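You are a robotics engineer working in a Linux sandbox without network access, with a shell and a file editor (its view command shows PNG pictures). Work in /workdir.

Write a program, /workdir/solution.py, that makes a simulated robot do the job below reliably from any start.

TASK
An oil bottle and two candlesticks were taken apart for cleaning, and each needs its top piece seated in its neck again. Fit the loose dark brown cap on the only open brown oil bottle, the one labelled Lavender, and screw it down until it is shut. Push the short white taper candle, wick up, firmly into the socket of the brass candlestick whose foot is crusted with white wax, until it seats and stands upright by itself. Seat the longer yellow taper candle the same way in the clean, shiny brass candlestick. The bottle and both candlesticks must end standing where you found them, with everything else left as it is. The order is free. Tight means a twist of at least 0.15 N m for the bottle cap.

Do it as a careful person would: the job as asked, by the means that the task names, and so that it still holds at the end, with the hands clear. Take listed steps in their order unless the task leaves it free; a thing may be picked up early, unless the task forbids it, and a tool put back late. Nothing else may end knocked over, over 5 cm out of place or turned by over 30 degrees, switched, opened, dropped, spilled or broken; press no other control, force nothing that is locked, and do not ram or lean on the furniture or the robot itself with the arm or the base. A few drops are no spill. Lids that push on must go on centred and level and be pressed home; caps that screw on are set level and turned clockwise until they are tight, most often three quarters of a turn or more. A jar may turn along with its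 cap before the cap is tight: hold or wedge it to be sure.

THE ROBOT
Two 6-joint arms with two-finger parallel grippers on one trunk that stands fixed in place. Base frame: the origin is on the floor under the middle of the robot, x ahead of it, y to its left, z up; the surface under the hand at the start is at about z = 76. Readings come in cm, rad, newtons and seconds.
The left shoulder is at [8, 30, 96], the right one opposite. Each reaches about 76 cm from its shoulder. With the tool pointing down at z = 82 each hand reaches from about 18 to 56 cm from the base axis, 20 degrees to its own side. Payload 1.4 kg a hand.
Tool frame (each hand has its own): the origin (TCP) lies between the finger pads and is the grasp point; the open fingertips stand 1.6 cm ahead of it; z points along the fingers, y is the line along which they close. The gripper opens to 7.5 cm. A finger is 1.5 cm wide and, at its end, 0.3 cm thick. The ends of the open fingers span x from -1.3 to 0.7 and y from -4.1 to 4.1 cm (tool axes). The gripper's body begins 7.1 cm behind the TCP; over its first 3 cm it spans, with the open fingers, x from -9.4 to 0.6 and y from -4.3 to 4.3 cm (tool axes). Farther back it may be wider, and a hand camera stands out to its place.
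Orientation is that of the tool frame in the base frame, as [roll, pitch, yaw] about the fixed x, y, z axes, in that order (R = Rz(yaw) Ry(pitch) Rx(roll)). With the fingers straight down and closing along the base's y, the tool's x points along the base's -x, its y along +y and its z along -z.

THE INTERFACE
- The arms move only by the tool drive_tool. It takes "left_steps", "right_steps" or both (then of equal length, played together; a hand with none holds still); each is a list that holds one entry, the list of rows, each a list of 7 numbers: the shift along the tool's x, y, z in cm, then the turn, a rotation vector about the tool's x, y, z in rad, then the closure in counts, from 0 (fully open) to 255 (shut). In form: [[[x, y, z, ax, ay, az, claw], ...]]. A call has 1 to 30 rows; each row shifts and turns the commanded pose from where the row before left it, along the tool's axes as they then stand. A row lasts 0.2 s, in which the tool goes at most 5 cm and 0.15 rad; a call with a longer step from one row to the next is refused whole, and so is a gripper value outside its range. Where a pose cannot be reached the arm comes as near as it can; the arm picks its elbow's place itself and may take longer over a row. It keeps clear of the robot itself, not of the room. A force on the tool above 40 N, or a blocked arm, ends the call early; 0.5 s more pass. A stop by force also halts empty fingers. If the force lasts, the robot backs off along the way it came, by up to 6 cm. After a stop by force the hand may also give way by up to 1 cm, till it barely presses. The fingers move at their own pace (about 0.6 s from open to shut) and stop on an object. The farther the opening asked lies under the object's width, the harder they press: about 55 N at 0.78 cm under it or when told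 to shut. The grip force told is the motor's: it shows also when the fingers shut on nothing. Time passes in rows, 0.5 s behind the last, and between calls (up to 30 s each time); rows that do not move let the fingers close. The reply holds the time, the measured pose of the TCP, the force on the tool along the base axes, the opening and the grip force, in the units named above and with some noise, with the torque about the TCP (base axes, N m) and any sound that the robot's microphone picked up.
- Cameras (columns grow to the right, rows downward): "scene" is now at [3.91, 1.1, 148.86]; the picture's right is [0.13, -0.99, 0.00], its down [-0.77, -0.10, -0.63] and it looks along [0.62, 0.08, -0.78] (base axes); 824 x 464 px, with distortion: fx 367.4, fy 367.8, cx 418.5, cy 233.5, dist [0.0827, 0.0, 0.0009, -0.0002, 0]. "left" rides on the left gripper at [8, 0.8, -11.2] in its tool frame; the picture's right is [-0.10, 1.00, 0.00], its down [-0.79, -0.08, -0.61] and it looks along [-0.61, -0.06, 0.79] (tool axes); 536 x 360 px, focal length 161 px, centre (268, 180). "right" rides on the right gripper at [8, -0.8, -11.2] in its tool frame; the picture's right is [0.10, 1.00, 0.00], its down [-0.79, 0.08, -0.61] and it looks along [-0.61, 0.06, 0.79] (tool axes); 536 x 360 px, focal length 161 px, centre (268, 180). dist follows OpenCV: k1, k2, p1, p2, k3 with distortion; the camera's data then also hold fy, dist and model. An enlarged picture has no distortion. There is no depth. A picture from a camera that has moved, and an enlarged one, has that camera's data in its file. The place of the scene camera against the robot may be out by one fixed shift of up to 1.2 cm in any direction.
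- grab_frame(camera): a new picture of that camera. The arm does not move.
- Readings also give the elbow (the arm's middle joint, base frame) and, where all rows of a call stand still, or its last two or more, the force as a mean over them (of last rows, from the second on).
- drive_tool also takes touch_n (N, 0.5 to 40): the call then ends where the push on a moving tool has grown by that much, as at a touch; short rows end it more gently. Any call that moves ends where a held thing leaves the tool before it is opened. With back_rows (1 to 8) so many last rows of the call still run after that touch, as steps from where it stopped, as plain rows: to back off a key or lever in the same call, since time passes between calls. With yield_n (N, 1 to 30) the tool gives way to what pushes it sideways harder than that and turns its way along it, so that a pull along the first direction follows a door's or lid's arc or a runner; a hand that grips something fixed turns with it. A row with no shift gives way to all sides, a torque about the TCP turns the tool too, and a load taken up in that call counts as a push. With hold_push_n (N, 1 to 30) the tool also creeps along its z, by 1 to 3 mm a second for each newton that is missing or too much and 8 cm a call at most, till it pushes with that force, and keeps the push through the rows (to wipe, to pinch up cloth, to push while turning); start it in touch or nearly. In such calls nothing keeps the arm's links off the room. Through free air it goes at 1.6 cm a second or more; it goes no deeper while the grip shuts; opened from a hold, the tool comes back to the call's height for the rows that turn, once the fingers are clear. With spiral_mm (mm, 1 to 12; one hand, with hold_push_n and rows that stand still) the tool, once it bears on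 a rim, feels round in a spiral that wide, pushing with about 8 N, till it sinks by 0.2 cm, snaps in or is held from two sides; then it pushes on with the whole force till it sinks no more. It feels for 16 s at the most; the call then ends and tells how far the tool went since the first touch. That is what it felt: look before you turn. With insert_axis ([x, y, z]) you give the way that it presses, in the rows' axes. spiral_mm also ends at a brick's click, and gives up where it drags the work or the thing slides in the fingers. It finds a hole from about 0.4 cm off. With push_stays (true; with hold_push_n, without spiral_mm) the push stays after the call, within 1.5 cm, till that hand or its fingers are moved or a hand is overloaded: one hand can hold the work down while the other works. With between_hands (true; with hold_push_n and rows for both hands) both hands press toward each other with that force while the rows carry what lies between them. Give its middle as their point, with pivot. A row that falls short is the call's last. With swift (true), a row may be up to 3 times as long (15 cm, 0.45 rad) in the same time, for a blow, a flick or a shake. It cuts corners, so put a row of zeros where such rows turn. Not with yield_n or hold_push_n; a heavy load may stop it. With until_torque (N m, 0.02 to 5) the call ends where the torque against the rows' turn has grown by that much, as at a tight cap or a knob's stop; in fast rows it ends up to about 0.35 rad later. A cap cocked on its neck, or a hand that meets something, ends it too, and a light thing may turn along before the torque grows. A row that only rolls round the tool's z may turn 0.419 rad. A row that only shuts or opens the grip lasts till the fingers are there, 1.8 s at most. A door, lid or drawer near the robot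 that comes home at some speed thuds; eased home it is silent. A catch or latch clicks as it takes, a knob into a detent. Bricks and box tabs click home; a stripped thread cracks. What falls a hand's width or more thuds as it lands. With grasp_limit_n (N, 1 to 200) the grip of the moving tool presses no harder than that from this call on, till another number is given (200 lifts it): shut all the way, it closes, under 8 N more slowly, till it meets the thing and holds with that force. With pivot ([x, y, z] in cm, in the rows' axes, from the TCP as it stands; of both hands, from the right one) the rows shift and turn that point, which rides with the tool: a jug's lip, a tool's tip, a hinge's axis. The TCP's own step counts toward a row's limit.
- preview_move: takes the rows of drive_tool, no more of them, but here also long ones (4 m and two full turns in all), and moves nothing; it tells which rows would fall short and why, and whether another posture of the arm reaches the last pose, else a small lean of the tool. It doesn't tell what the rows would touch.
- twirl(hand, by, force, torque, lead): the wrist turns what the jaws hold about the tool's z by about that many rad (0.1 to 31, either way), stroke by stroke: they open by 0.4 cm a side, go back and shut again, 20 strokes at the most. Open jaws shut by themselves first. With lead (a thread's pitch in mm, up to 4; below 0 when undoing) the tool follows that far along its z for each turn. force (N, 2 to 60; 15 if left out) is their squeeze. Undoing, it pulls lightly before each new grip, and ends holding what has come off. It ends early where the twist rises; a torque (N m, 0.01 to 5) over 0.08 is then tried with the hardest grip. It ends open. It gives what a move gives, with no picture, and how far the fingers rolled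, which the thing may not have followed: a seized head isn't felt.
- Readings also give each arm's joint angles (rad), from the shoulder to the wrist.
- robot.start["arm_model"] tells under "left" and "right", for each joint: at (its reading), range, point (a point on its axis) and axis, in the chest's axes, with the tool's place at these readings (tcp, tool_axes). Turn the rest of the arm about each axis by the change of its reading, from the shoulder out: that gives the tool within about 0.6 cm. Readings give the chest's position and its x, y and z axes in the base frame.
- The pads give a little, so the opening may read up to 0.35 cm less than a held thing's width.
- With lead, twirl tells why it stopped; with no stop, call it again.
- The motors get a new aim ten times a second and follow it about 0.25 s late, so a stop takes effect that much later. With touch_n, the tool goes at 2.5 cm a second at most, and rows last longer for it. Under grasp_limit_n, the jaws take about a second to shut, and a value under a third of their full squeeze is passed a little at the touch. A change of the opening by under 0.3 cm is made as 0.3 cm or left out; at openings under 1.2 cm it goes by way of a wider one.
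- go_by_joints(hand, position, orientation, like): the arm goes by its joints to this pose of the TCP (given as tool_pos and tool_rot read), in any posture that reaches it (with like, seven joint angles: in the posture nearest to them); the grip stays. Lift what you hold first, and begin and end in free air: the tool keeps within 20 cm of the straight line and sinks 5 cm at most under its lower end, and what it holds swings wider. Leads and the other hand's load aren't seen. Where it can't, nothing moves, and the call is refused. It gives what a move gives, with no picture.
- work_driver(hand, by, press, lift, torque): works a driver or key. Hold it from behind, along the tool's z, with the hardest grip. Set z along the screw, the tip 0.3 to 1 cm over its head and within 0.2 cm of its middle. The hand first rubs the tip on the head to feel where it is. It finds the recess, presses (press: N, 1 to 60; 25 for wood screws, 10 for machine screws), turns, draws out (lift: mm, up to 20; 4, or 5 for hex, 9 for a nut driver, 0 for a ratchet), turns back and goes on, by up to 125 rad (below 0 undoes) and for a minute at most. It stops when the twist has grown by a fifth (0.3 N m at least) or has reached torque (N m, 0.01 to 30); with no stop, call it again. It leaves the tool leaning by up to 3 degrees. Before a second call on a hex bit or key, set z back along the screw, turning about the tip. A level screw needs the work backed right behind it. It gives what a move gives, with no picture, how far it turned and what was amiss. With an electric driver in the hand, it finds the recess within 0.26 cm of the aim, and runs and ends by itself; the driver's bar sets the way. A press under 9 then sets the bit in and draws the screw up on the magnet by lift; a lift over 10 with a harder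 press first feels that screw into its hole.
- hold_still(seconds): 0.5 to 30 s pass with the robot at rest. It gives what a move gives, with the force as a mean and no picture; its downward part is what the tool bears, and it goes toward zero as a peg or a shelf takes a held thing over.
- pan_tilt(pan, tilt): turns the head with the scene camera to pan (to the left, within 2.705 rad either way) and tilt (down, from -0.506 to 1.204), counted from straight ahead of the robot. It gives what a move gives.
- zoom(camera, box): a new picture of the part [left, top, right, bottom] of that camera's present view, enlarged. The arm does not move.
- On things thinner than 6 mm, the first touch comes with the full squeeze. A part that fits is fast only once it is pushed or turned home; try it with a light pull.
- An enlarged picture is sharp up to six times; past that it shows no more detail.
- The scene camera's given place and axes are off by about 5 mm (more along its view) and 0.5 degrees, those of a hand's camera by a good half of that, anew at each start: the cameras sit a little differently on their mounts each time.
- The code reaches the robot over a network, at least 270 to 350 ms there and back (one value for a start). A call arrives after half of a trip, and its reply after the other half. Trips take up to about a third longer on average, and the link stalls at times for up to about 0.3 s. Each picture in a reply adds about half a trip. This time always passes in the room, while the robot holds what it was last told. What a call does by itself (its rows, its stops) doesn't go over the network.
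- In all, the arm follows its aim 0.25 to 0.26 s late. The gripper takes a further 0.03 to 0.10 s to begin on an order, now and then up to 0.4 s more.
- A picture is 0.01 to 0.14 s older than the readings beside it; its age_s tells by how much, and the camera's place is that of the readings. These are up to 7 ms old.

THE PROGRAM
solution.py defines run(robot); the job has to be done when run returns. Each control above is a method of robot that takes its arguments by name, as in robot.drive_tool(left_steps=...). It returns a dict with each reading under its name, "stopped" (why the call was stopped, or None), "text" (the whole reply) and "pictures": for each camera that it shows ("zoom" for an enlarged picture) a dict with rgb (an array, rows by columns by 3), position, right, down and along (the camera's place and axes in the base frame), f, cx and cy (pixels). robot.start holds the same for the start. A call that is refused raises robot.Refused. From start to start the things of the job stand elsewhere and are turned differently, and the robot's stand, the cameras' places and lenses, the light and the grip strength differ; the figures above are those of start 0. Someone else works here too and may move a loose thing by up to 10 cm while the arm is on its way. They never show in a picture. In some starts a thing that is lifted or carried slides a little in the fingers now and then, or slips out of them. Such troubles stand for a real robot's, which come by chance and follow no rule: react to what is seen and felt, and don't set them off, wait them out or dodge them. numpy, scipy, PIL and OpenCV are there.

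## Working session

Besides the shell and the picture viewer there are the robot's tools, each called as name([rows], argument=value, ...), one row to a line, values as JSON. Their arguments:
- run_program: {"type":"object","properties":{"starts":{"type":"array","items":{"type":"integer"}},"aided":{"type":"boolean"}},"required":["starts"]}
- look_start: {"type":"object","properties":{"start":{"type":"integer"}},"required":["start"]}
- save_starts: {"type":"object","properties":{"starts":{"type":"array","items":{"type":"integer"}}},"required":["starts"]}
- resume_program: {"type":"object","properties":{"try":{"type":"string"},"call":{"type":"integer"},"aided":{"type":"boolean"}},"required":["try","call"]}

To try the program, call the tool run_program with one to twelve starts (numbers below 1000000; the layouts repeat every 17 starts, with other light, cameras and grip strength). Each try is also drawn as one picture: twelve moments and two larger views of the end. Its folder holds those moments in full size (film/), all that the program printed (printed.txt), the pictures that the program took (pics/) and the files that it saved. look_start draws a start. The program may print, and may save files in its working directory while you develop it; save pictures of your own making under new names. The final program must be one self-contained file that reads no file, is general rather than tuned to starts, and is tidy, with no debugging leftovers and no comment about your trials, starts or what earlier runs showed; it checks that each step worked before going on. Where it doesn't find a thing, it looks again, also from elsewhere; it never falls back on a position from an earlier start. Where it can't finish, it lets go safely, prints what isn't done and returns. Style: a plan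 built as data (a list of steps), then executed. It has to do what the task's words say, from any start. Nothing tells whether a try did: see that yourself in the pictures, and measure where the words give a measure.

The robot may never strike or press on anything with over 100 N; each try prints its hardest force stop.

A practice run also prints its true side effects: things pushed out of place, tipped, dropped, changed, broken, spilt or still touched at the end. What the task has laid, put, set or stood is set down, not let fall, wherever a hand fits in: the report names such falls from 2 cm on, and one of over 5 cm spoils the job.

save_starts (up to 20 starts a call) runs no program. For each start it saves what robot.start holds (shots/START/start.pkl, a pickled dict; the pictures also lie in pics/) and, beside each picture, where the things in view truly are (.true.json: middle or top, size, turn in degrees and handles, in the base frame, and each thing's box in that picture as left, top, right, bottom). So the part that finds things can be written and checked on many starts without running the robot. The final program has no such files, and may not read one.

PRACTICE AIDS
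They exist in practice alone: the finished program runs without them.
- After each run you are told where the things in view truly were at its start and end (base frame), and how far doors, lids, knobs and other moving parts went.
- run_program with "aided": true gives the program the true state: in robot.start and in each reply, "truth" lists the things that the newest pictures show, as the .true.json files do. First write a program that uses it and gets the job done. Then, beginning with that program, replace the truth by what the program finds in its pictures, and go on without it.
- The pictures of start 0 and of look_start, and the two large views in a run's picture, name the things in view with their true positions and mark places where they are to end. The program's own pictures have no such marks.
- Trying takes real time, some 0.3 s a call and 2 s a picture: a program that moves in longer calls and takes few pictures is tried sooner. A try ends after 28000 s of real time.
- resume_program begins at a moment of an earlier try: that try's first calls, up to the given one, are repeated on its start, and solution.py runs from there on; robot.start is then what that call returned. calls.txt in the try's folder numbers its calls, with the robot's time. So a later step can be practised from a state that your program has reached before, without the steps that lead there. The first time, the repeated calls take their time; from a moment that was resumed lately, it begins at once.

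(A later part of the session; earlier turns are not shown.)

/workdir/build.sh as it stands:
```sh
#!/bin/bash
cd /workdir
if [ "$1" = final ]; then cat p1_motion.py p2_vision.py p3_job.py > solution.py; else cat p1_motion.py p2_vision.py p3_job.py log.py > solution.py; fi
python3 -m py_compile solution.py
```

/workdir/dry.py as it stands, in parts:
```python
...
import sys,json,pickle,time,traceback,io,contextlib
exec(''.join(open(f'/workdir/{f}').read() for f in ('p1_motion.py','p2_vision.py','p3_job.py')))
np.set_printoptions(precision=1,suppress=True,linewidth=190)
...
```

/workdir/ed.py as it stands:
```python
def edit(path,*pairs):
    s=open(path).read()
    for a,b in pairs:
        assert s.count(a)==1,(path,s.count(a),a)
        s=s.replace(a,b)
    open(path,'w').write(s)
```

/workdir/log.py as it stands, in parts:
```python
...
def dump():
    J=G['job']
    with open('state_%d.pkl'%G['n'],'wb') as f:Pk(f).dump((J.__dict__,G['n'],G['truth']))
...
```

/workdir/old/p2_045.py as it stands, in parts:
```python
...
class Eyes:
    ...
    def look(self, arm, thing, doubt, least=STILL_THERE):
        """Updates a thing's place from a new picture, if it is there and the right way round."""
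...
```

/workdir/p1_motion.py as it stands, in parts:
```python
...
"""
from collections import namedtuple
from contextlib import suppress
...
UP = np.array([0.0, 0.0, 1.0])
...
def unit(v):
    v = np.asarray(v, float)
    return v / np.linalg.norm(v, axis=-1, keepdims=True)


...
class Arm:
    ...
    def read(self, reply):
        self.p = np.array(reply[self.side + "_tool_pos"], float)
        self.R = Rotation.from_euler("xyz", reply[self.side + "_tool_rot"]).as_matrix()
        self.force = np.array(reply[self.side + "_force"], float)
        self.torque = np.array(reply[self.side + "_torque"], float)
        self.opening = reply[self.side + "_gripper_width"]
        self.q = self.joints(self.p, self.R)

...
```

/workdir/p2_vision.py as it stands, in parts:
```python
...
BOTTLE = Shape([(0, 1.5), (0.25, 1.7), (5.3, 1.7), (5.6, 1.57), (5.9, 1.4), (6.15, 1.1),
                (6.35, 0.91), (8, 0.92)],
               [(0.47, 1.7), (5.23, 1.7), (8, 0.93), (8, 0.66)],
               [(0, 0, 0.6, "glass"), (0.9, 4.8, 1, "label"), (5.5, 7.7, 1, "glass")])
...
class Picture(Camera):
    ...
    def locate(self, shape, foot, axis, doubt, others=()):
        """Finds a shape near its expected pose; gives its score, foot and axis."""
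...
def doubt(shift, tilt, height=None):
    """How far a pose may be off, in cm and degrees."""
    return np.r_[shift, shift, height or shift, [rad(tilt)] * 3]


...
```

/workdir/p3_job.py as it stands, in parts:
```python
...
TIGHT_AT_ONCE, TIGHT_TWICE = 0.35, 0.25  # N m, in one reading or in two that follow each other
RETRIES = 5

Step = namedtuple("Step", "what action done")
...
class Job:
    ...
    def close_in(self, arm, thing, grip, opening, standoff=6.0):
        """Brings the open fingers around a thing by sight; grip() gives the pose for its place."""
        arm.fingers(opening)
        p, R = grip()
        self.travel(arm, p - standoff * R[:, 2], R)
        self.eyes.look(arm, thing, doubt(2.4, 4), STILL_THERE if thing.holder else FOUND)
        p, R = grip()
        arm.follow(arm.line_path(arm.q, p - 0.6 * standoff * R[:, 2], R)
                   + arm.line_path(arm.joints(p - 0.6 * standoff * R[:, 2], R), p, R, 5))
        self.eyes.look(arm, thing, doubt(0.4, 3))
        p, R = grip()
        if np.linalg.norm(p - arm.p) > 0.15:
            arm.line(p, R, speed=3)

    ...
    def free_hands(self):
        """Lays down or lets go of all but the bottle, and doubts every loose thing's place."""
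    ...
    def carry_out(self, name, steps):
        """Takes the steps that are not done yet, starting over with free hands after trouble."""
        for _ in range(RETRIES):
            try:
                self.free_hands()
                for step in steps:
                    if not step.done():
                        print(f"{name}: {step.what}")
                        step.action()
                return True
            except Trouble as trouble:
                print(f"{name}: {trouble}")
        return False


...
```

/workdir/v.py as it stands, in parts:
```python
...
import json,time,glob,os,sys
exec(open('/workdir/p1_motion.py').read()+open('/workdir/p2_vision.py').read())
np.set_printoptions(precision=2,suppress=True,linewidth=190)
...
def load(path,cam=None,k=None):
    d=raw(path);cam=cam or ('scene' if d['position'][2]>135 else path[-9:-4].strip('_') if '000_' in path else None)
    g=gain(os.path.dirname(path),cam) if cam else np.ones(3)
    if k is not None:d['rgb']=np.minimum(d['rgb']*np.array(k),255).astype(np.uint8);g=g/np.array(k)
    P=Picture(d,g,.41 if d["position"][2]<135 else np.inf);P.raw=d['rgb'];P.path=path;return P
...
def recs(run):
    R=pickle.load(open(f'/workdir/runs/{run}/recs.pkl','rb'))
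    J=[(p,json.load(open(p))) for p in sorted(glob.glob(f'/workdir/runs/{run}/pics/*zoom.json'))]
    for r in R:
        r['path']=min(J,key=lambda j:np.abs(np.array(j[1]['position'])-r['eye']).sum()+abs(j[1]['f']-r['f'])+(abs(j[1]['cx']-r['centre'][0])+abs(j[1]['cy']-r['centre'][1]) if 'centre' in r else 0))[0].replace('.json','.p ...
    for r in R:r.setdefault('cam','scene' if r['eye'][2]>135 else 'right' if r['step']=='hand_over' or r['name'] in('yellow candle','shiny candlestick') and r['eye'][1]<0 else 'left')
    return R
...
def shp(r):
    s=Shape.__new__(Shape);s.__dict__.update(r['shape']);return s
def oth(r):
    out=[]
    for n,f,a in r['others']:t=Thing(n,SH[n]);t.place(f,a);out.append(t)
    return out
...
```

```bash
cd /workdir && cat > t20.py <<'E'
from v import *
from multiprocessing import Pool
def one(l):
    run,a,b=l;P=load(b,'right');rng=np.random.default_rng(abs(hash(run))%1000)
    s,f,ax=P.locate(BOTTLE,P.eye+np.array([5.5,10.8,6.2]),UP,doubt(1.5,5));out=[]
    for k,e in enumerate(([0,0,0],[.7,1.2,1.6],[-.5,-.9,-.6])):
        foot=f+e+rng.normal(0,.2,3);axis=unit(ax+rng.normal(0,.03,3));row=[]
        for d in (.4,1):
            t=time.process_time();s1,f1,a1=P.locate(BOTTLE,foot,axis,doubt(d,3));row+=[s1,np.linalg.norm(f1+1.5*a1-f-1.5*ax),time.process_time()-t]
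        out.append(row)
    return run,s,np.array(out)
if __name__=='__main__':
    cv2.setNumThreads(1)
    with Pool(2) as p:O=p.map(one,[l for l in pickle.load(open('ho.pkl','rb')) if '71008' not in l[0]])
    for k in range(3):print(k,'\n',np.percentile([o[k] for _,_,o in O],[0,10,50,90,100],axis=0))
    for run,s,o in O:
        if o[:,4].max()>.4:print(run,round(s,2),o[:,3],o[:,4])
E
time python3 t20.py
```

```text
0 
 [[0.67 0.   0.4  0.66 0.   0.52]
 [0.7  0.   0.44 0.7  0.   0.57]
 [0.73 0.01 0.51 0.73 0.01 0.71]
 [0.76 0.05 0.63 0.76 0.04 0.86]
 [0.83 0.1  0.69 0.83 0.14 0.99]]
1 
 [[0.37 1.26 0.39 0.6  0.   0.51]
 [0.45 1.63 0.4  0.66 0.02 0.58]
 [0.54 1.99 0.5  0.7  0.05 0.7 ]
 [0.6  2.38 0.64 0.74 0.18 0.84]
 [0.68 2.73 0.71 0.79 0.77 1.03]]
2 
 [[0.38 0.05 0.38 0.61 0.   0.52]
 [0.46 0.09 0.41 0.68 0.   0.55]
 [0.69 0.18 0.49 0.71 0.03 0.72]
 [0.74 0.93 0.64 0.75 0.05 0.84]
 [0.79 1.35 0.68 0.8  0.12 0.95]]
runs/034_start109 0.64 [0.76 0.6  0.61] [0.1  0.77 0.11]
real	3m13.816s
user	6m17.234s
sys	0m1.107s
```

```bash
cd /workdir && python3 - <<'E'
from ed import edit
edit('p1_motion.py',('from collections import namedtuple','from collections import Counter, namedtuple'))
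edit('p3_job.py',
('''        self.eyes.look(arm, thing, doubt(0.4, 3))
''','''        self.eyes.look(arm, thing, doubt(1 if thing.holder else 0.4, 3))
'''),
('RETRIES = 5\n','TRIES = 5  # of any one step\n'),
('''        for _ in range(RETRIES):
            try:
                self.free_hands()
                for step in steps:
                    if not step.done():
                        print(f"{name}: {step.what}")
                        step.action()
                return True
            except Trouble as trouble:
                print(f"{name}: {trouble}")
        return False
''','''        failures = Counter()
        while TRIES not in failures.values():
            step = None
            try:
                self.free_hands()
                for step in steps:
                    if not step.done():
                        print(f"{name}: {step.what}")
                        step.action()
                return True
            except Trouble as trouble:
                print(f"{name}: {trouble}")
                failures[step] += 1
        return False
'''))
E
cat > reval4.py <<'E'
# old against new on all recorded looks
from v import *
from multiprocessing import Pool
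OLD={};exec(open('p1_motion.py').read()+open('old/p2_045.py').read(),OLD)
def one(run):
    out=[]
    for r in recs(run):
        if r['doubt'][0]>2.2 and r['name']!='cap':continue
        P=load(r['path'],r['cam']);sh=shp(r);s,f,a=r['out'];h=(sh.sides[0]+min(sh.sides[1],sh.height))/2
        if r['name']=='oil bottle' and sh.sides[0]==0:sh.paint=[BOTTLE.paint[0]]+list(sh.paint)
        s2,f2,a2=P.locate(sh,r['foot'],r['axis'],r['doubt'],oth(r))
        out.append(dict(run=run,n=r['n'],name=r['name'],step=r['step'],d=r['doubt'][0],scene=r['cam']=='scene',s=s,s2=s2,e=np.linalg.norm(f2+h*a2-f-h*a)))
    return out
if __name__=='__main__':
    cv2.setNumThreads(1)
    with Pool(2) as p:O=sum(p.map(one,sorted(os.path.basename(p) for p in glob.glob('runs/038_*')+glob.glob('runs/041_*')),1),[])
    pickle.dump(O,open('reval.pkl','wb'))
    import collections;S=collections.defaultdict(list)
    for o in O:S[o['step'],o['name'],o['scene'],float(o['d'])].append(o)
    for k,v in sorted(S.items()):
        v=[o for o in v if o['s']>.33]
        if v and max(abs(o['s2']-o['s']) for o in v)>.03:print(k,len(v),'old min %.2f med %.2f new min %.2f med %.2f  emax %.2f'%(min(o['s'] for o in v),np.median([o['s'] for o in v]),min(o['s2'] for o in v),np.median([o['s2'] for o in v]),max(o['e'] for o in v)))
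    for o in O:
        if o['s']>.33 and o['e']>.25 or (o['s']>.48)!=(o['s2']>.48) and o['step']=='search':print({k:round(float(x),2) if k in('s','s2','e','d') else x for k,x in o.items()})
E
time python3 reval4.py
```

```text
('check_bottle', 'waxy candlestick', True, 2.0) 23 old min 0.69 med 0.79 new min 0.73 med 0.80  emax 0.00
('check_candle', 'waxy candlestick', True, 2.0) 23 old min 0.52 med 0.63 new min 0.56 med 0.64  emax 0.00
('fit_cap', 'oil bottle', False, 0.1) 23 old min 0.52 med 0.65 new min 0.61 med 0.77  emax 0.00
('fit_cap', 'oil bottle', False, 2.0) 24 old min 0.50 med 0.62 new min 0.50 med 0.62  emax 0.31
('hand_over', 'oil bottle', False, 0.4) 23 old min 0.59 med 0.71 new min 0.59 med 0.73  emax 0.07
('put_back', 'oil bottle', False, 0.1) 23 old min 0.45 med 0.59 new min 0.56 med 0.72  emax 0.01
('screw_cap', 'oil bottle', False, 0.1) 23 old min 0.45 med 0.63 new min 0.55 med 0.78  emax 0.04
('search', 'waxy candlestick', True, 2.0) 46 old min 0.67 med 0.73 new min 0.67 med 0.73  emax 0.00
('seat_candle', 'shiny candlestick', False, 0.3) 23 old min 0.46 med 0.66 new min 0.56 med 0.67  emax 0.11
('seat_candle', 'waxy candlestick', True, 2.0) 3 old min 0.75 med 0.78 new min 0.78 med 0.81  emax 0.01
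('turn_candle', 'waxy candlestick', True, 2.0) 7 old min 0.75 med 0.81 new min 0.80 med 0.81  emax 0.00
('turn_candle', 'yellow candle', False, 0.4) 23 old min 0.77 med 0.84 new min 0.77 med 0.85  emax 0.16
{'run': '038_start109', 'n': 15, 'name': 'yellow candle', 'step': 'search', 'd': 2.0, 'scene': True, 's': 0.75, 's2': 0.75, 'e': 0.41}
{'run': '038_start205', 'n': 187, 'name': 'yellow candle', 'step': 'search', 'd': 2.0, 'scene': True, 's': 0.72, 's2': 0.73, 'e': 0.45}
{'run': '041_start301', 'n': 15, 'name': 'yellow candle', 'step': 'search', 'd': 2.0, 'scene': True, 's': 0.53, 's2': 0.54, 'e': 0.39}
{'run': '041_start310', 'n': 48, 'name': 'oil bottle', 'step': 'fit_cap', 'd': 2.0, 'scene': False, 's': 0.56, 's2': 0.59, 'e': 0.31}
{'run': '041_start310', 'n': 149, 'name': 'waxy candlestick', 'step': 'seat_candle', 'd': 2.0, 'scene': False, 's': 0.71, 's2': 0.73, 'e': 0.27}
real	7m48.831s
user	15m11.775s
sys	0m7.701s
```

```bash
cd /workdir && python3 t12.py | cut -c1-110; python3 dry.py 2>&1 | tail -8; ./build.sh final; md5sum solution.py; awk 'length>100' solution.py | wc -l; python3 -m pyflakes solution.py 2>&1 | head
```

```text
113 tcp [34.8  16.86 99.32] 0.39 [35.24 15.72 85.79] [-0.35  3.69]
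   cap 0.44 [35.31 16.34 97.83] [-1.84  0.89] [ 0.11 -0.19  1.64] [-0.45 -0.03 -0.89]
127 tcp [34.79 16.72 97.28] 0.34 [34.77 15.73 85.75] [1.82 3.53]
   cap 0.39 [34.87 16.4  95.95] [2.25 3.04] [ 0.46 -0.11  1.28] [-0.49 -0.03 -0.87]
181 tcp [35.66 16.31 98.25] 0.39 [35.61 15.42 87.27] [0.45 5.59]
   cap 0.44 [36.13 15.79 97.08] [-1.9   4.53] [ 0.01 -0.18  1.35] [-0.43 -0.01 -0.9 ]
193 tcp [35.3  16.7  97.29] 0.38 [35.   15.47 86.38] [3.   5.62]
   cap 0.57 [35.48 16.33 96.44] [-4.51  7.73] [ 0.12 -0.16  0.93] [-0.35 -0.02 -0.93]
245 tcp [36.25 16.59 96.99] 0.39 [34.91 14.84 86.52] [4.78 9.74]
   cap 0.34 [36.36 16.02 95.31] [13.58  4.21] [ 0.51 -0.11  1.7 ] [-0.62 -0.02 -0.78]
138 tcp [35.57 16.14 93.53] cap 0.71 [35.53 15.89 92.59] [-0.1   5.35]
    6.4 0.41 [35.54 15.26 85.77] [-0.47  5.41] height 6.84 [('label', 0.32), ('glass', 0.4)]
    6.8 0.41 [35.55 15.24 85.73] [-0.28  5.41] height 6.89 [('label', 0.32), ('glass', 0.4)]
    7.3 0.43 [35.56 15.22 85.67] [-0.04  5.37] height 6.95 [('label', 0.32), ('glass', 0.4)]
202 tcp [35.31 16.48 94.27] cap 0.66 [35.43 16.23 93.45] [-0.16  3.33]
    6.4 0.34 [35.43 15.81 86.71] [-0.9   3.09] height 6.76 [('label', 0.32), ('glass', 0.4)]
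    6.8 0.34 [35.44 15.81 86.66] [-0.62  3.04] height 6.80 [('label', 0.33), ('glass', 0.4)]
    7.3 0.37 [35.41 15.76 86.55] [-0.19  2.72] height 6.91 [('label', 0.31), ('glass', 0.4)]
254 tcp [35.93 16.15 94.41] cap 0.7 [35.82 15.86 93.55] [3.92 8.47]
    6.4 0.45 [35.34 14.84 86.97] [3.04 8.72] height 6.68 [('label', 0.3), ('glass', 0.4)]
    6.8 0.46 [35.32 14.81 86.94] [3.47 8.78] height 6.71 [('label', 0.32), ('glass', 0.4)]
    7.3 0.43 [35.3  14.77 86.8 ] [4.09 8.65] height 6.86 [('label', 0.32), ('glass', 0.4)]
299 tcp [36.37 16.71 94.19] cap 0.75 [35.76 16.02 93.4 ] [5.11 9.04]
    6.4 0.41 [35.17 14.97 87.05] [4.63 8.82] height 6.46 [('label', 0.23), ('glass', 0.4)]
    6.8 0.4 [35.14 14.92 87.02] [5.08 9.06] height 6.50 [('label', 0.24), ('glass', 0.4)]
    7.3 0.4 [35.12 14.88 86.95] [5.6  9.08] height 6.58 [('label', 0.25), ('glass', 0.4)]
The cap is down and takes a twist of 0.41 N m.
13  calls 142 rows 988 4.6s ok
The cap is down and takes a twist of 0.40 N m.
14  calls 142 rows 998 3.6s ok
The cap is down and takes a twist of 0.41 N m.
15  calls 142 rows 1006 3.5s ok
The cap is down and takes a twist of 0.39 N m.
16  calls 142 rows 993 4.1s ok
37237446763cf133a711ef4150b8ca43  solution.py
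0
python3.13: No module named pyflakes
```

run_program(starts=[830007,412000,412001,412002,412003,412004,412005,412006,412007,412008,412009,412010], aided=false)

```text
start 830007: the program ran to its end; ended at 574 s after 335 calls; force stops 0; side effects: lavender oil/cap on the floor; picture: runs/046_start830007/film.png
truly, at the start (base frame, cm): lavender oil bottle middle [51.3, 4.9, 80.0], turned 105.0 degrees; white taper candle middle [45.7, 35.0, 77.0], turned -90.0 degrees; waxy candlestick socket top [61.0, 27.0, 89.6], turned -89.0 degrees; yellow taper candle middle [43.5, -16.0, 77.0], turned -90.0 degrees; brass candlestick socket top [61.0, -8.0, 89.6], turned -97.0 degrees; bottle cap middle [44.0, 18.0, 77.1], turned -90.0 degrees; waxy candlestick middle [61.0, 27.0, 83.9], turned -90.0 degrees; trust card middle [67.0, -32.6, 76.9], its own corners [[59.8, -27.9, 76.8], [60.0, -37.5, 76.8], [74.2, -37.3, 76.9], [74.0, -27.6, 76.9]], 100% lying open; brass candlestick middle [61.0, -8.0, 83.9], turned -90.0 degrees; marbled listen card middle [67.5, -46.5, 76.1], its own corners [[59.9, -42.4, 76.0], [60.9, -52.1, 76.0], [75.1, -50.6, 76.0], [74.1, -40.9, 76.0]], 100% lying open; shelter card middle [66.4, 51.1, 76.2], its own corners [[59.0, 55.5, 76.1], [59.6, 45.8, 76.1], [73.8, 46.7, 76.1], [73.2, 56.4, 76.1]], 100% lying open; marbled begin card middle [66.4, 5.9, 76.1], its own corners [[60.5, 12.1, 76.0], [58.4, 2.6, 76.0], [72.3, -0.4, 76.0], [74.3, 9.1, 76.1]], 100% lying open; marbled breathe card middle [69.4, 7.3, 76.0], its own corners [[61.7, 11.1, 76.0], [63.1, 1.5, 76.0], [77.1, 3.5, 76.0], [75.7, 13.1, 76.0]], 100% lying open; hive card middle [79.6, 18.1, 76.8], its own corners [[71.4, 20.7, 77.1], [74.2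, 11.5, 76.3], [87.8, 15.6, 76.4], [85.0, 24.8, 77.1]], 100% lying open; candle lighter middle [80.7, -31.2, 76.9], turned -90.0 degrees; jasper chip middle [81.6, 29.7, 76.3], turned -70.0 degrees
truly, at the end (base frame, cm): lavender oil bottle middle [51.3, 5.1, 80.0], turned 109.0 degrees; white taper candle middle [61.0, 27.0, 93.8], turned 88.0 degrees; waxy candlestick socket top [61.0, 27.0, 89.6], turned -88.0 degrees; yellow taper candle middle [61.1, -8.0, 96.1], turned 108.0 degrees; brass candlestick socket top [61.0, -8.0, 89.6], turned -97.0 degrees
capping the oil bottle: lift the bottle
capping the oil bottle: hand it over
capping the oil bottle: lift the cap
capping the oil bottle: fit the cap
capping the oil bottle: the left arm was stopped: stopped in row 7 (left hand): the held thing left the tool; the commanded pose is now the measured one
capping the oil bottle: lift the cap
capping the oil bottle: the cap could not be found
capping the oil bottle: lift the cap
capping the oil bottle: the cap could not be found
capping the oil bottle: lift the cap
capping the oil bottle: the cap could not be found
capping the oil bottle: lift the cap
capping the oil bottle: the cap could not be found
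capping the oil bottle: lift the cap
capping the oil bottle: the cap could not be found
capping the oil bottle: take the bottle back
capping the oil bottle: put it back
seating the white candle: lay it ready
seating the white candle: lift it
seating the white candle: seat it
seating the white candle: check it
seating the yellow candle: lay it ready
seating the yellow candle: lift it
seating the yellow candle: seat it
seating the yellow candle: check it
clearing the hands: park
Not done: capping the oil bottle

start 412000: the program ran to its end; ended at 462 s after 221 calls; force stops 0; side effects: none; picture: runs/046_start412000/film.png
truly, at the start (base frame, cm): lavender oil bottle middle [47.8, 1.0, 80.0], turned -134.0 degrees; white taper candle middle [45.7, 25.0, 77.0], turned -90.0 degrees; waxy candlestick socket top [61.0, 17.0, 89.6], turned -89.0 degrees; yellow taper candle middle [43.5, -26.0, 77.0], turned -90.0 degrees; brass candlestick socket top [61.0, -18.0, 89.6], turned -97.0 degrees; bottle cap middle [44.0, 8.0, 77.1], turned -90.0 degrees; brass candlestick middle [61.0, -18.0, 83.9], turned -90.0 degrees; waxy candlestick middle [61.0, 17.0, 83.9], turned -90.0 degrees; shelter card middle [66.4, 41.1, 76.2], its own corners [[59.0, 45.5, 76.1], [59.6, 35.8, 76.1], [73.8, 36.7, 76.1], [73.2, 46.4, 76.1]], 100% lying open; purple stone middle [67.5, 41.0, 77.0], turned 145.0 degrees; trust card middle [67.0, -42.6, 76.9], its own corners [[59.8, -37.9, 76.8], [60.0, -47.5, 76.8], [74.2, -47.3, 76.9], [74.0, -37.6, 76.9]], 100% lying open; renewal card middle [66.9, 54.9, 76.2], its own corners [[60.2, 60.3, 76.1], [59.5, 50.6, 76.1], [73.6, 49.5, 76.1], [74.4, 59.2, 76.1]], 100% lying open; marbled begin card middle [66.4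, -4.1, 76.1], its own corners [[60.5, 2.1, 76.0], [58.4, -7.4, 76.0], [72.3, -10.4, 76.0], [74.3, -0.9, 76.1]], 100% lying open; pink stone middle [68.0, 55.0, 77.0], turned -74.0 degrees; marbled listen card middle [67.5, -56.5, 76.1], its own corners [[59.9, -52.4, 76.0], [60.9, -62.1, 76.0], [75.1, -60.6, 76.0], [74.1, -50.9, 76.0]], 100% lying open; marbled breathe card middle [69.4, -2.7, 76.0], its own corners [[61.7, 1.1, 76.0], [63.1, -8.5, 76.0], [77.1, -6.5, 76.0], [75.7, 3.1, 76.0]], 100% lying open
truly, at the end (base frame, cm): lavender oil bottle middle [47.5, 1.4, 80.0], turned -134.0 degrees; white taper candle middle [61.1, 17.0, 93.8], turned 89.0 degrees; waxy candlestick socket top [61.0, 17.0, 89.6], turned -88.0 degrees; yellow taper candle middle [61.0, -18.0, 96.1], turned -56.0 degrees; brass candlestick socket top [61.0, -18.0, 89.6], turned -97.0 degrees
capping the oil bottle: lift the bottle
capping the oil bottle: hand it over
capping the oil bottle: lift the cap
capping the oil bottle: fit the cap
capping the oil bottle: screw it tight
The cap is down and takes a twist of 0.46 N m.
capping the oil bottle: take the bottle back
capping the oil bottle: put it back
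capping the oil bottle: check it
seating the white candle: lay it ready
seating the white candle: lift it
seating the white candle: seat it
seating the white candle: check it
seating the yellow candle: lay it ready
seating the yellow candle: the yellow candle is not seen where it was
seating the yellow candle: lay it ready
seating the yellow candle: lift it
seating the yellow candle: seat it
seating the yellow candle: check it
clearing the hands: park
All done.

start 412001: the program ran to its end; ended at 444 s after 218 calls; force stops 0; side effects: none; picture: runs/046_start412001/film.png
truly, at the start (base frame, cm): lavender oil bottle middle [50.4, 4.6, 80.0], turned -53.0 degrees; white taper candle middle [45.7, 25.0, 77.0], turned -90.0 degrees; waxy candlestick socket top [61.0, 17.0, 89.6], turned -89.0 degrees; yellow taper candle middle [43.5, -26.0, 77.0], turned -90.0 degrees; brass candlestick socket top [61.0, -18.0, 89.6], turned -97.0 degrees; bottle cap middle [44.0, 8.0, 77.1], turned -90.0 degrees; brass candlestick middle [61.0, -18.0, 83.9], turned -90.0 degrees; waxy candlestick middle [61.0, 17.0, 83.9], turned -90.0 degrees; shelter card middle [66.4, 41.1, 76.2], its own corners [[59.0, 45.5, 76.1], [59.6, 35.8, 76.1], [73.8, 36.7, 76.1], [73.2, 46.4, 76.1]], 100% lying open; purple stone middle [67.5, 41.0, 77.0], turned 145.0 degrees; trust card middle [67.0, -42.6, 76.9], its own corners [[59.8, -37.9, 76.8], [60.0, -47.5, 76.8], [74.2, -47.3, 76.9], [74.0, -37.6, 76.9]], 100% lying open; renewal card middle [66.9, 54.9, 76.2], its own corners [[60.2, 60.3, 76.1], [59.5, 50.6, 76.1], [73.6, 49.5, 76.1], [74.4, 59.2, 76.1]], 100% lying open; marbled begin card middle [66.4, -4.1, 76.1], its own corners [[60.5, 2.1, 76.0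], [58.4, -7.4, 76.0], [72.3, -10.4, 76.0], [74.3, -0.9, 76.1]], 100% lying open; pink stone middle [68.0, 55.0, 77.0], turned -74.0 degrees; marbled listen card middle [67.5, -56.5, 76.1], its own corners [[59.9, -52.4, 76.0], [60.9, -62.1, 76.0], [75.1, -60.6, 76.0], [74.1, -50.9, 76.0]], 100% lying open; marbled breathe card middle [69.4, -2.7, 76.0], its own corners [[61.7, 1.1, 76.0], [63.1, -8.5, 76.0], [77.1, -6.5, 76.0], [75.7, 3.1, 76.0]], 100% lying open
truly, at the end (base frame, cm): lavender oil bottle middle [49.9, 5.0, 80.0], turned -52.0 degrees; white taper candle middle [61.0, 17.0, 93.8], turned 24.0 degrees; waxy candlestick socket top [61.0, 17.0, 89.6], turned -88.0 degrees; yellow taper candle middle [61.1, -18.0, 96.1], turned 101.0 degrees; brass candlestick socket top [61.0, -18.0, 89.6], turned -97.0 degrees
capping the oil bottle: lift the bottle
capping the oil bottle: hand it over
capping the oil bottle: lift the cap
capping the oil bottle: fit the cap
capping the oil bottle: screw it tight
The cap is down and takes a twist of 0.39 N m.
capping the oil bottle: take the bottle back
capping the oil bottle: put it back
capping the oil bottle: check it
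seating the white candle: lay it ready
seating the white candle: the white candle is not seen where it was
seating the white candle: lay it ready
seating the white candle: lift it
seating the white candle: seat it
seating the white candle: check it
seating the yellow candle: lay it ready
seating the yellow candle: lift it
seating the yellow candle: seat it
seating the yellow candle: check it
clearing the hands: park
All done.

start 412002: the program ran to its end; ended at 485 s after 230 calls; force stops 0; side effects: none; picture: runs/046_start412002/film.png
truly, at the start (base frame, cm): lavender oil bottle middle [60.1, 8.3, 80.0], turned -8.0 degrees; white taper candle middle [50.7, 30.0, 77.0], turned -90.0 degrees; waxy candlestick socket top [66.0, 22.0, 89.6], turned -89.0 degrees; yellow taper candle middle [48.5, -21.0, 77.0], turned -90.0 degrees; brass candlestick socket top [66.0, -13.0, 89.6], turned -97.0 degrees; bottle cap middle [49.0, 13.0, 77.1], turned -90.0 degrees; waxy candlestick middle [66.0, 22.0, 83.9], turned -90.0 degrees; brass candlestick middle [66.0, -13.0, 83.9], turned -90.0 degrees; trust card middle [72.0, -37.6, 76.9], its own corners [[64.8, -32.9, 76.8], [65.0, -42.5, 76.8], [79.2, -42.3, 76.9], [79.0, -32.6, 76.9]], 100% lying open; shelter card middle [71.4, 46.1, 76.2], its own corners [[64.0, 50.5, 76.1], [64.6, 40.8, 76.1], [78.8, 41.7, 76.1], [78.2, 51.4, 76.1]], 100% lying open; purple stone middle [72.5, 46.0, 77.0], turned 145.0 degrees; marbled listen card middle [72.5, -51.5, 76.1], its own corners [[64.9, -47.4, 76.0], [65.9, -57.1, 76.0], [80.1, -55.6, 76.0], [79.1, -45.9, 76.0]], 100% lying open; marbled begin card middle [71.4, 0.9, 76.1], its own corners [[65.5, 7.1, 76.0], [63.4, -2.4, 76.0],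 [77.3, -5.4, 76.0], [79.3, 4.1, 76.1]], 100% lying open
truly, at the end (base frame, cm): lavender oil bottle middle [59.9, 9.8, 80.0], turned -12.0 degrees; white taper candle middle [65.9, 22.1, 93.8], turned 64.0 degrees; waxy candlestick socket top [65.9, 22.1, 89.6], turned -88.0 degrees; yellow taper candle middle [66.1, -13.0, 96.1], turned 110.0 degrees; brass candlestick socket top [66.0, -13.0, 89.6], turned -97.0 degrees
capping the oil bottle: lift the bottle
capping the oil bottle: hand it over
capping the oil bottle: lift the cap
capping the oil bottle: fit the cap
capping the oil bottle: screw it tight
The cap is down and takes a twist of 0.56 N m.
capping the oil bottle: take the bottle back
capping the oil bottle: put it back
capping the oil bottle: check it
seating the white candle: lay it ready
seating the white candle: lift it
seating the white candle: seat it
seating the white candle: check it
seating the yellow candle: lay it ready
seating the yellow candle: lift it
seating the yellow candle: seat it
seating the yellow candle: check it
clearing the hands: park
All done.

start 412003: the program ran to its end; ended at 420 s after 208 calls; force stops 0; side effects: none; picture: runs/046_start412003/film.png
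truly, at the start (base frame, cm): lavender oil bottle middle [44.8, -3.1, 80.0], turned -21.0 degrees; white taper candle middle [40.7, 30.0, 77.0], turned -90.0 degrees; waxy candlestick socket top [56.0, 22.0, 89.6], turned -89.0 degrees; yellow taper candle middle [38.5, -21.0, 77.0], turned -90.0 degrees; brass candlestick socket top [56.0, -13.0, 89.6], turned -97.0 degrees; waxy candlestick middle [56.0, 22.0, 83.9], turned -90.0 degrees; bottle cap middle [39.0, 13.0, 77.1], turned -90.0 degrees; brass candlestick middle [56.0, -13.0, 83.9], turned -90.0 degrees; trust card middle [62.0, -37.6, 76.9], its own corners [[54.8, -32.9, 76.8], [55.0, -42.5, 76.8], [69.2, -42.3, 76.9], [69.0, -32.6, 76.9]], 100% lying open; shelter card middle [61.4, 46.1, 76.2], its own corners [[54.0, 50.5, 76.1], [54.6, 40.8, 76.1], [68.8, 41.7, 76.1], [68.2, 51.4, 76.1]], 100% lying open; marbled listen card middle [62.5, -51.5, 76.1], its own corners [[54.9, -47.4, 76.0], [55.9, -57.1, 76.0], [70.1, -55.6, 76.0], [69.1, -45.9, 76.0]], 100% lying open; marbled begin card middle [61.4, 0.9, 76.1], its own corners [[55.5, 7.1, 76.0], [53.4, -2.4, 76.0], [67.3, -5.4, 76.0], [69.3, 4.1, 76.1]], 100% lying open; candle lighter middle [75.7, -36.2, 76.9], turned -90.0 degrees; marbled breathe card middle [64.4, 2.3, 76.0], its own corners [[56.7, 6.1, 76.0], [58.1, -3.5, 76.0], [72.1, -1.5, 76.0], [70.7, 8.1, 76.0]], 100% lying open; renewal card middle [61.9, 59.9, 76.2], its own corners [[55.2, 65.3, 76.1], [54.5, 55.6, 76.1], [68.6, 54.5, 76.1], [69.4, 64.2, 76.1]], 100% lying open; jasper chip middle [76.6, 24.7, 76.3], turned -70.0 degrees
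truly, at the end (base frame, cm): lavender oil bottle middle [44.4, -2.7, 80.0], turned -30.0 degrees; white taper candle middle [56.1, 22.0, 93.8], turned 137.0 degrees; waxy candlestick socket top [56.0, 22.0, 89.6], turned -88.0 degrees; yellow taper candle middle [56.1, -13.0, 96.1], turned 119.0 degrees; brass candlestick socket top [56.0, -13.0, 89.6], turned -97.0 degrees; renewal card middle [61.9, 59.9, 76.2], its own corners [[55.2, 65.3, 76.1], [54.5, 55.6, 76.1], [68.6, 54.5, 76.1], [69.4, 64.2, 76.1]], 100% lying open; shelter card middle [61.4, 46.1, 76.2], its own corners [[54.0, 50.5, 76.1], [54.6, 40.8, 76.1], [68.8, 41.7, 76.1], [68.2, 51.4, 76.1]], 100% lying open; rain card middle [61.5, 45.9, 76.1], its own corners [[54.1, 50.3, 76.1], [54.7, 40.6, 76.1], [68.9, 41.6, 76.1], [68.2, 51.3, 76.1]], 100% lying open; pink stone middle [63.0, 60.0, 77.0], turned -74.0 degrees; purple stone middle [62.5, 46.0, 77.0], turned 145.0 degrees; marbled listen card middle [62.5, -51.5, 76.1], its own corners [[54.9, -47.4, 76.0], [55.9, -57.1, 76.0], [70.1, -55.6, 76.0], [69.1, -45.9, 76.0]], 100% lying open; trust card middle [62.0, -37.6, 76.9], its own corners [[54.8, -32.9, 76.8], [55.0, -42.5, 76.8], [69.2, -42.3, 76.9], [69.0, -32.6, 76.9]], 100% lying open; moss card middle [62.0, -37.5, 76.8], its own corners [[54.8, -32.8, 76.8], [55.0, -42.5, 76.8], [69.2, -42.2, 76.8], [69.0, -32.5, 76.8]], 100% lying open; breeze card middle [62.0, -37.5, 76.8], its own corners [[54.7, -32.9, 76.7], [55.0, -42.5, 76.7], [69.2, -42.1, 76.7], [68.9, -32.5, 76.7]], 100% lying open; orchard card middle [62.0, -37.5, 76.7], its own corners [[54.8, -32.8, 76.7], [55.0, -42.5, 76.7], [69.2, -42.2, 76.7], [69.0, -32.5, 76.7]], 100% lying open
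capping the oil bottle: lift the bottle
capping the oil bottle: hand it over
capping the oil bottle: lift the cap
capping the oil bottle: fit the cap
capping the oil bottle: screw it tight
The cap is down and takes a twist of 0.55 N m.
capping the oil bottle: take the bottle back
capping the oil bottle: put it back
capping the oil bottle: check it
seating the white candle: lay it ready
seating the white candle: the white candle is not seen where it was
seating the white candle: lift it
seating the white candle: seat it
seating the white candle: check it
seating the yellow candle: lay it ready
seating the yellow candle: lift it
seating the yellow candle: seat it
seating the yellow candle: check it
clearing the hands: park
All done.

start 412004: the program ran to its end; ended at 482 s after 237 calls; force stops 0; side effects: none; picture: runs/046_start412004/film.png
truly, at the start (base frame, cm): lavender oil bottle middle [50.9, 1.2, 80.0], turned -73.0 degrees; white taper candle middle [40.7, 30.0, 77.0], turned -90.0 degrees; waxy candlestick socket top [56.0, 22.0, 89.6], turned -89.0 degrees; yellow taper candle middle [38.5, -21.0, 77.0], turned -90.0 degrees; brass candlestick socket top [56.0, -13.0, 89.6], turned -97.0 degrees; waxy candlestick middle [56.0, 22.0, 83.9], turned -90.0 degrees; bottle cap middle [39.0, 13.0, 77.1], turned -90.0 degrees; brass candlestick middle [56.0, -13.0, 83.9], turned -90.0 degrees; trust card middle [62.0, -37.6, 76.9], its own corners [[54.8, -32.9, 76.8], [55.0, -42.5, 76.8], [69.2, -42.3, 76.9], [69.0, -32.6, 76.9]], 100% lying open; shelter card middle [61.4, 46.1, 76.2], its own corners [[54.0, 50.5, 76.1], [54.6, 40.8, 76.1], [68.8, 41.7, 76.1], [68.2, 51.4, 76.1]], 100% lying open; marbled listen card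 middle [62.5, -51.5, 76.1], its own corners [[54.9, -47.4, 76.0], [55.9, -57.1, 76.0], [70.1, -55.6, 76.0], [69.1, -45.9, 76.0]], 100% lying open; marbled begin card middle [61.4, 0.9, 76.1], its own corners [[55.5, 7.1, 76.0], [53.4, -2.4, 76.0], [67.3, -5.4, 76.0], [69.3, 4.1, 76.1]], 100% lying open; candle lighter middle [75.7, -36.2, 76.9], turned -90.0 degrees; renewal card middle [61.9, 59.9, 76.2], its own corners [[55.2, 65.3, 76.1], [54.5, 55.6, 76.1], [68.6, 54.5, 76.1], [69.4, 64.2, 76.1]], 100% lying open; marbled breathe card middle [64.4, 2.3, 76.0], its own corners [[56.7, 6.1, 76.0], [58.1, -3.5, 76.0], [72.1, -1.5, 76.0], [70.7, 8.1, 76.0]], 100% lying open; jasper chip middle [76.6, 24.7, 76.3], turned -70.0 degrees
truly, at the end (base frame, cm): lavender oil bottle middle [50.5, 1.3, 80.0], turned -77.0 degrees; white taper candle middle [55.9, 22.0, 93.8], turned 36.0 degrees; waxy candlestick socket top [56.0, 22.0, 89.6], turned -89.0 degrees; yellow taper candle middle [56.1, -13.0, 96.1], turned -65.0 degrees; brass candlestick socket top [56.0, -13.0, 89.6], turned -97.0 degrees; renewal card middle [61.9, 59.9, 76.2], its own corners [[55.2, 65.3, 76.1], [54.5, 55.6, 76.1], [68.6, 54.5, 76.1], [69.4, 64.2, 76.1]], 100% lying open; shelter card middle [61.4, 46.1, 76.2], its own corners [[54.0, 50.5, 76.1], [54.6, 40.8, 76.1], [68.8, 41.7, 76.1], [68.2, 51.4, 76.1]], 100% lying open; rain card middle [61.5, 45.9, 76.1], its own corners [[54.1, 50.3, 76.1], [54.7, 40.6, 76.1], [68.9, 41.6, 76.1], [68.2, 51.3, 76.1]], 100% lying open; marbled listen card middle [62.5, -51.5, 76.1], its own corners [[54.9, -47.4, 76.0], [55.9, -57.1, 76.0], [70.1, -55.6, 76.0], [69.1, -45.9, 76.0]], 100% lying open; pink stone middle [63.0, 60.0, 77.0], turned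 -74.0 degrees; purple stone middle [62.5, 46.0, 77.0], turned 145.0 degrees; trust card middle [62.0, -37.6, 76.9], its own corners [[54.8, -32.9, 76.8], [55.0, -42.5, 76.8], [69.2, -42.3, 76.9], [69.0, -32.6, 76.9]], 100% lying open; moss card middle [62.0, -37.5, 76.8], its own corners [[54.8, -32.8, 76.8], [55.0, -42.5, 76.8], [69.2, -42.2, 76.8], [69.0, -32.5, 76.8]], 100% lying open; breeze card middle [62.0, -37.5, 76.8], its own corners [[54.7, -32.9, 76.7], [55.0, -42.5, 76.7], [69.2, -42.1, 76.7], [68.9, -32.5, 76.7]], 100% lying open; orchard card middle [62.0, -37.5, 76.7], its own corners [[54.8, -32.8, 76.7], [55.0, -42.5, 76.7], [69.2, -42.2, 76.7], [69.0, -32.5, 76.7]], 100% lying open; gate card middle [62.0, -37.5, 76.7], its own corners [[54.9, -32.8, 76.6], [55.0, -42.4, 76.6], [69.2, -42.2, 76.6], [69.1, -32.5, 76.6]], 100% lying open
capping the oil bottle: lift the bottle
capping the oil bottle: hand it over
capping the oil bottle: lift the cap
capping the oil bottle: fit the cap
capping the oil bottle: screw it tight
The cap is down and takes a twist of 0.38 N m.
capping the oil bottle: take the bottle back
capping the oil bottle: put it back
capping the oil bottle: check it
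seating the white candle: lay it ready
seating the white candle: lift it
seating the white candle: seat it
seating the white candle: the white candle is not seen where it was
seating the white candle: lift it
seating the white candle: seat it
seating the white candle: check it
seating the yellow candle: lay it ready
seating the yellow candle: the yellow candle is not seen where it was
seating the yellow candle: lift it
seating the yellow candle: seat it
seating the yellow candle: check it
clearing the hands: park
All done.

start 412005: the program ran to its end; ended at 431 s after 209 calls; force stops 0; side effects: none; picture: runs/046_start412005/film.png
truly, at the start (base frame, cm): lavender oil bottle middle [42.1, -7.8, 80.0], turned -35.0 degrees; white taper candle middle [40.7, 25.0, 77.0], turned -90.0 degrees; waxy candlestick socket top [56.0, 17.0, 89.6], turned -89.0 degrees; yellow taper candle middle [38.5, -26.0, 77.0], turned -90.0 degrees; brass candlestick socket top [56.0, -18.0, 89.6], turned -97.0 degrees; brass candlestick middle [56.0, -18.0, 83.9], turned -90.0 degrees; waxy candlestick middle [56.0, 17.0, 83.9], turned -90.0 degrees; bottle cap middle [39.0, 8.0, 77.1], turned -90.0 degrees; shelter card middle [61.4, 41.1, 76.2], its own corners [[54.0, 45.5, 76.1], [54.6, 35.8, 76.1], [68.8, 36.7, 76.1], [68.2, 46.4, 76.1]], 100% lying open; rain card middle [61.5, 40.9, 76.1], its own corners [[54.1, 45.3, 76.1], [54.7, 35.6, 76.1], [68.9, 36.6, 76.1], [68.2, 46.3, 76.1]], 100% lying open; purple stone middle [62.5, 41.0, 77.0], turned 145.0 degrees; trust card middle [62.0, -42.6, 76.9], its own corners [[54.8, -37.9, 76.8], [55.0, -47.5, 76.8], [69.2, -47.3, 76.9], [69.0, -37.6, 76.9]], 100% lying open; renewal card middle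 [61.9, 54.9, 76.2], its own corners [[55.2, 60.3, 76.1], [54.5, 50.6, 76.1], [68.6, 49.5, 76.1], [69.4, 59.2, 76.1]], 100% lying open; thaw card middle [62.0, 55.0, 76.0], its own corners [[55.3, 60.4, 76.0], [54.5, 50.7, 76.0], [68.6, 49.5, 76.0], [69.5, 59.2, 76.0]], 100% lying open; marbled begin card middle [61.4, -4.1, 76.1], its own corners [[55.5, 2.1, 76.0], [53.4, -7.4, 76.0], [67.3, -10.4, 76.0], [69.3, -0.9, 76.1]], 100% lying open; pink stone middle [63.0, 55.0, 77.0], turned -74.0 degrees
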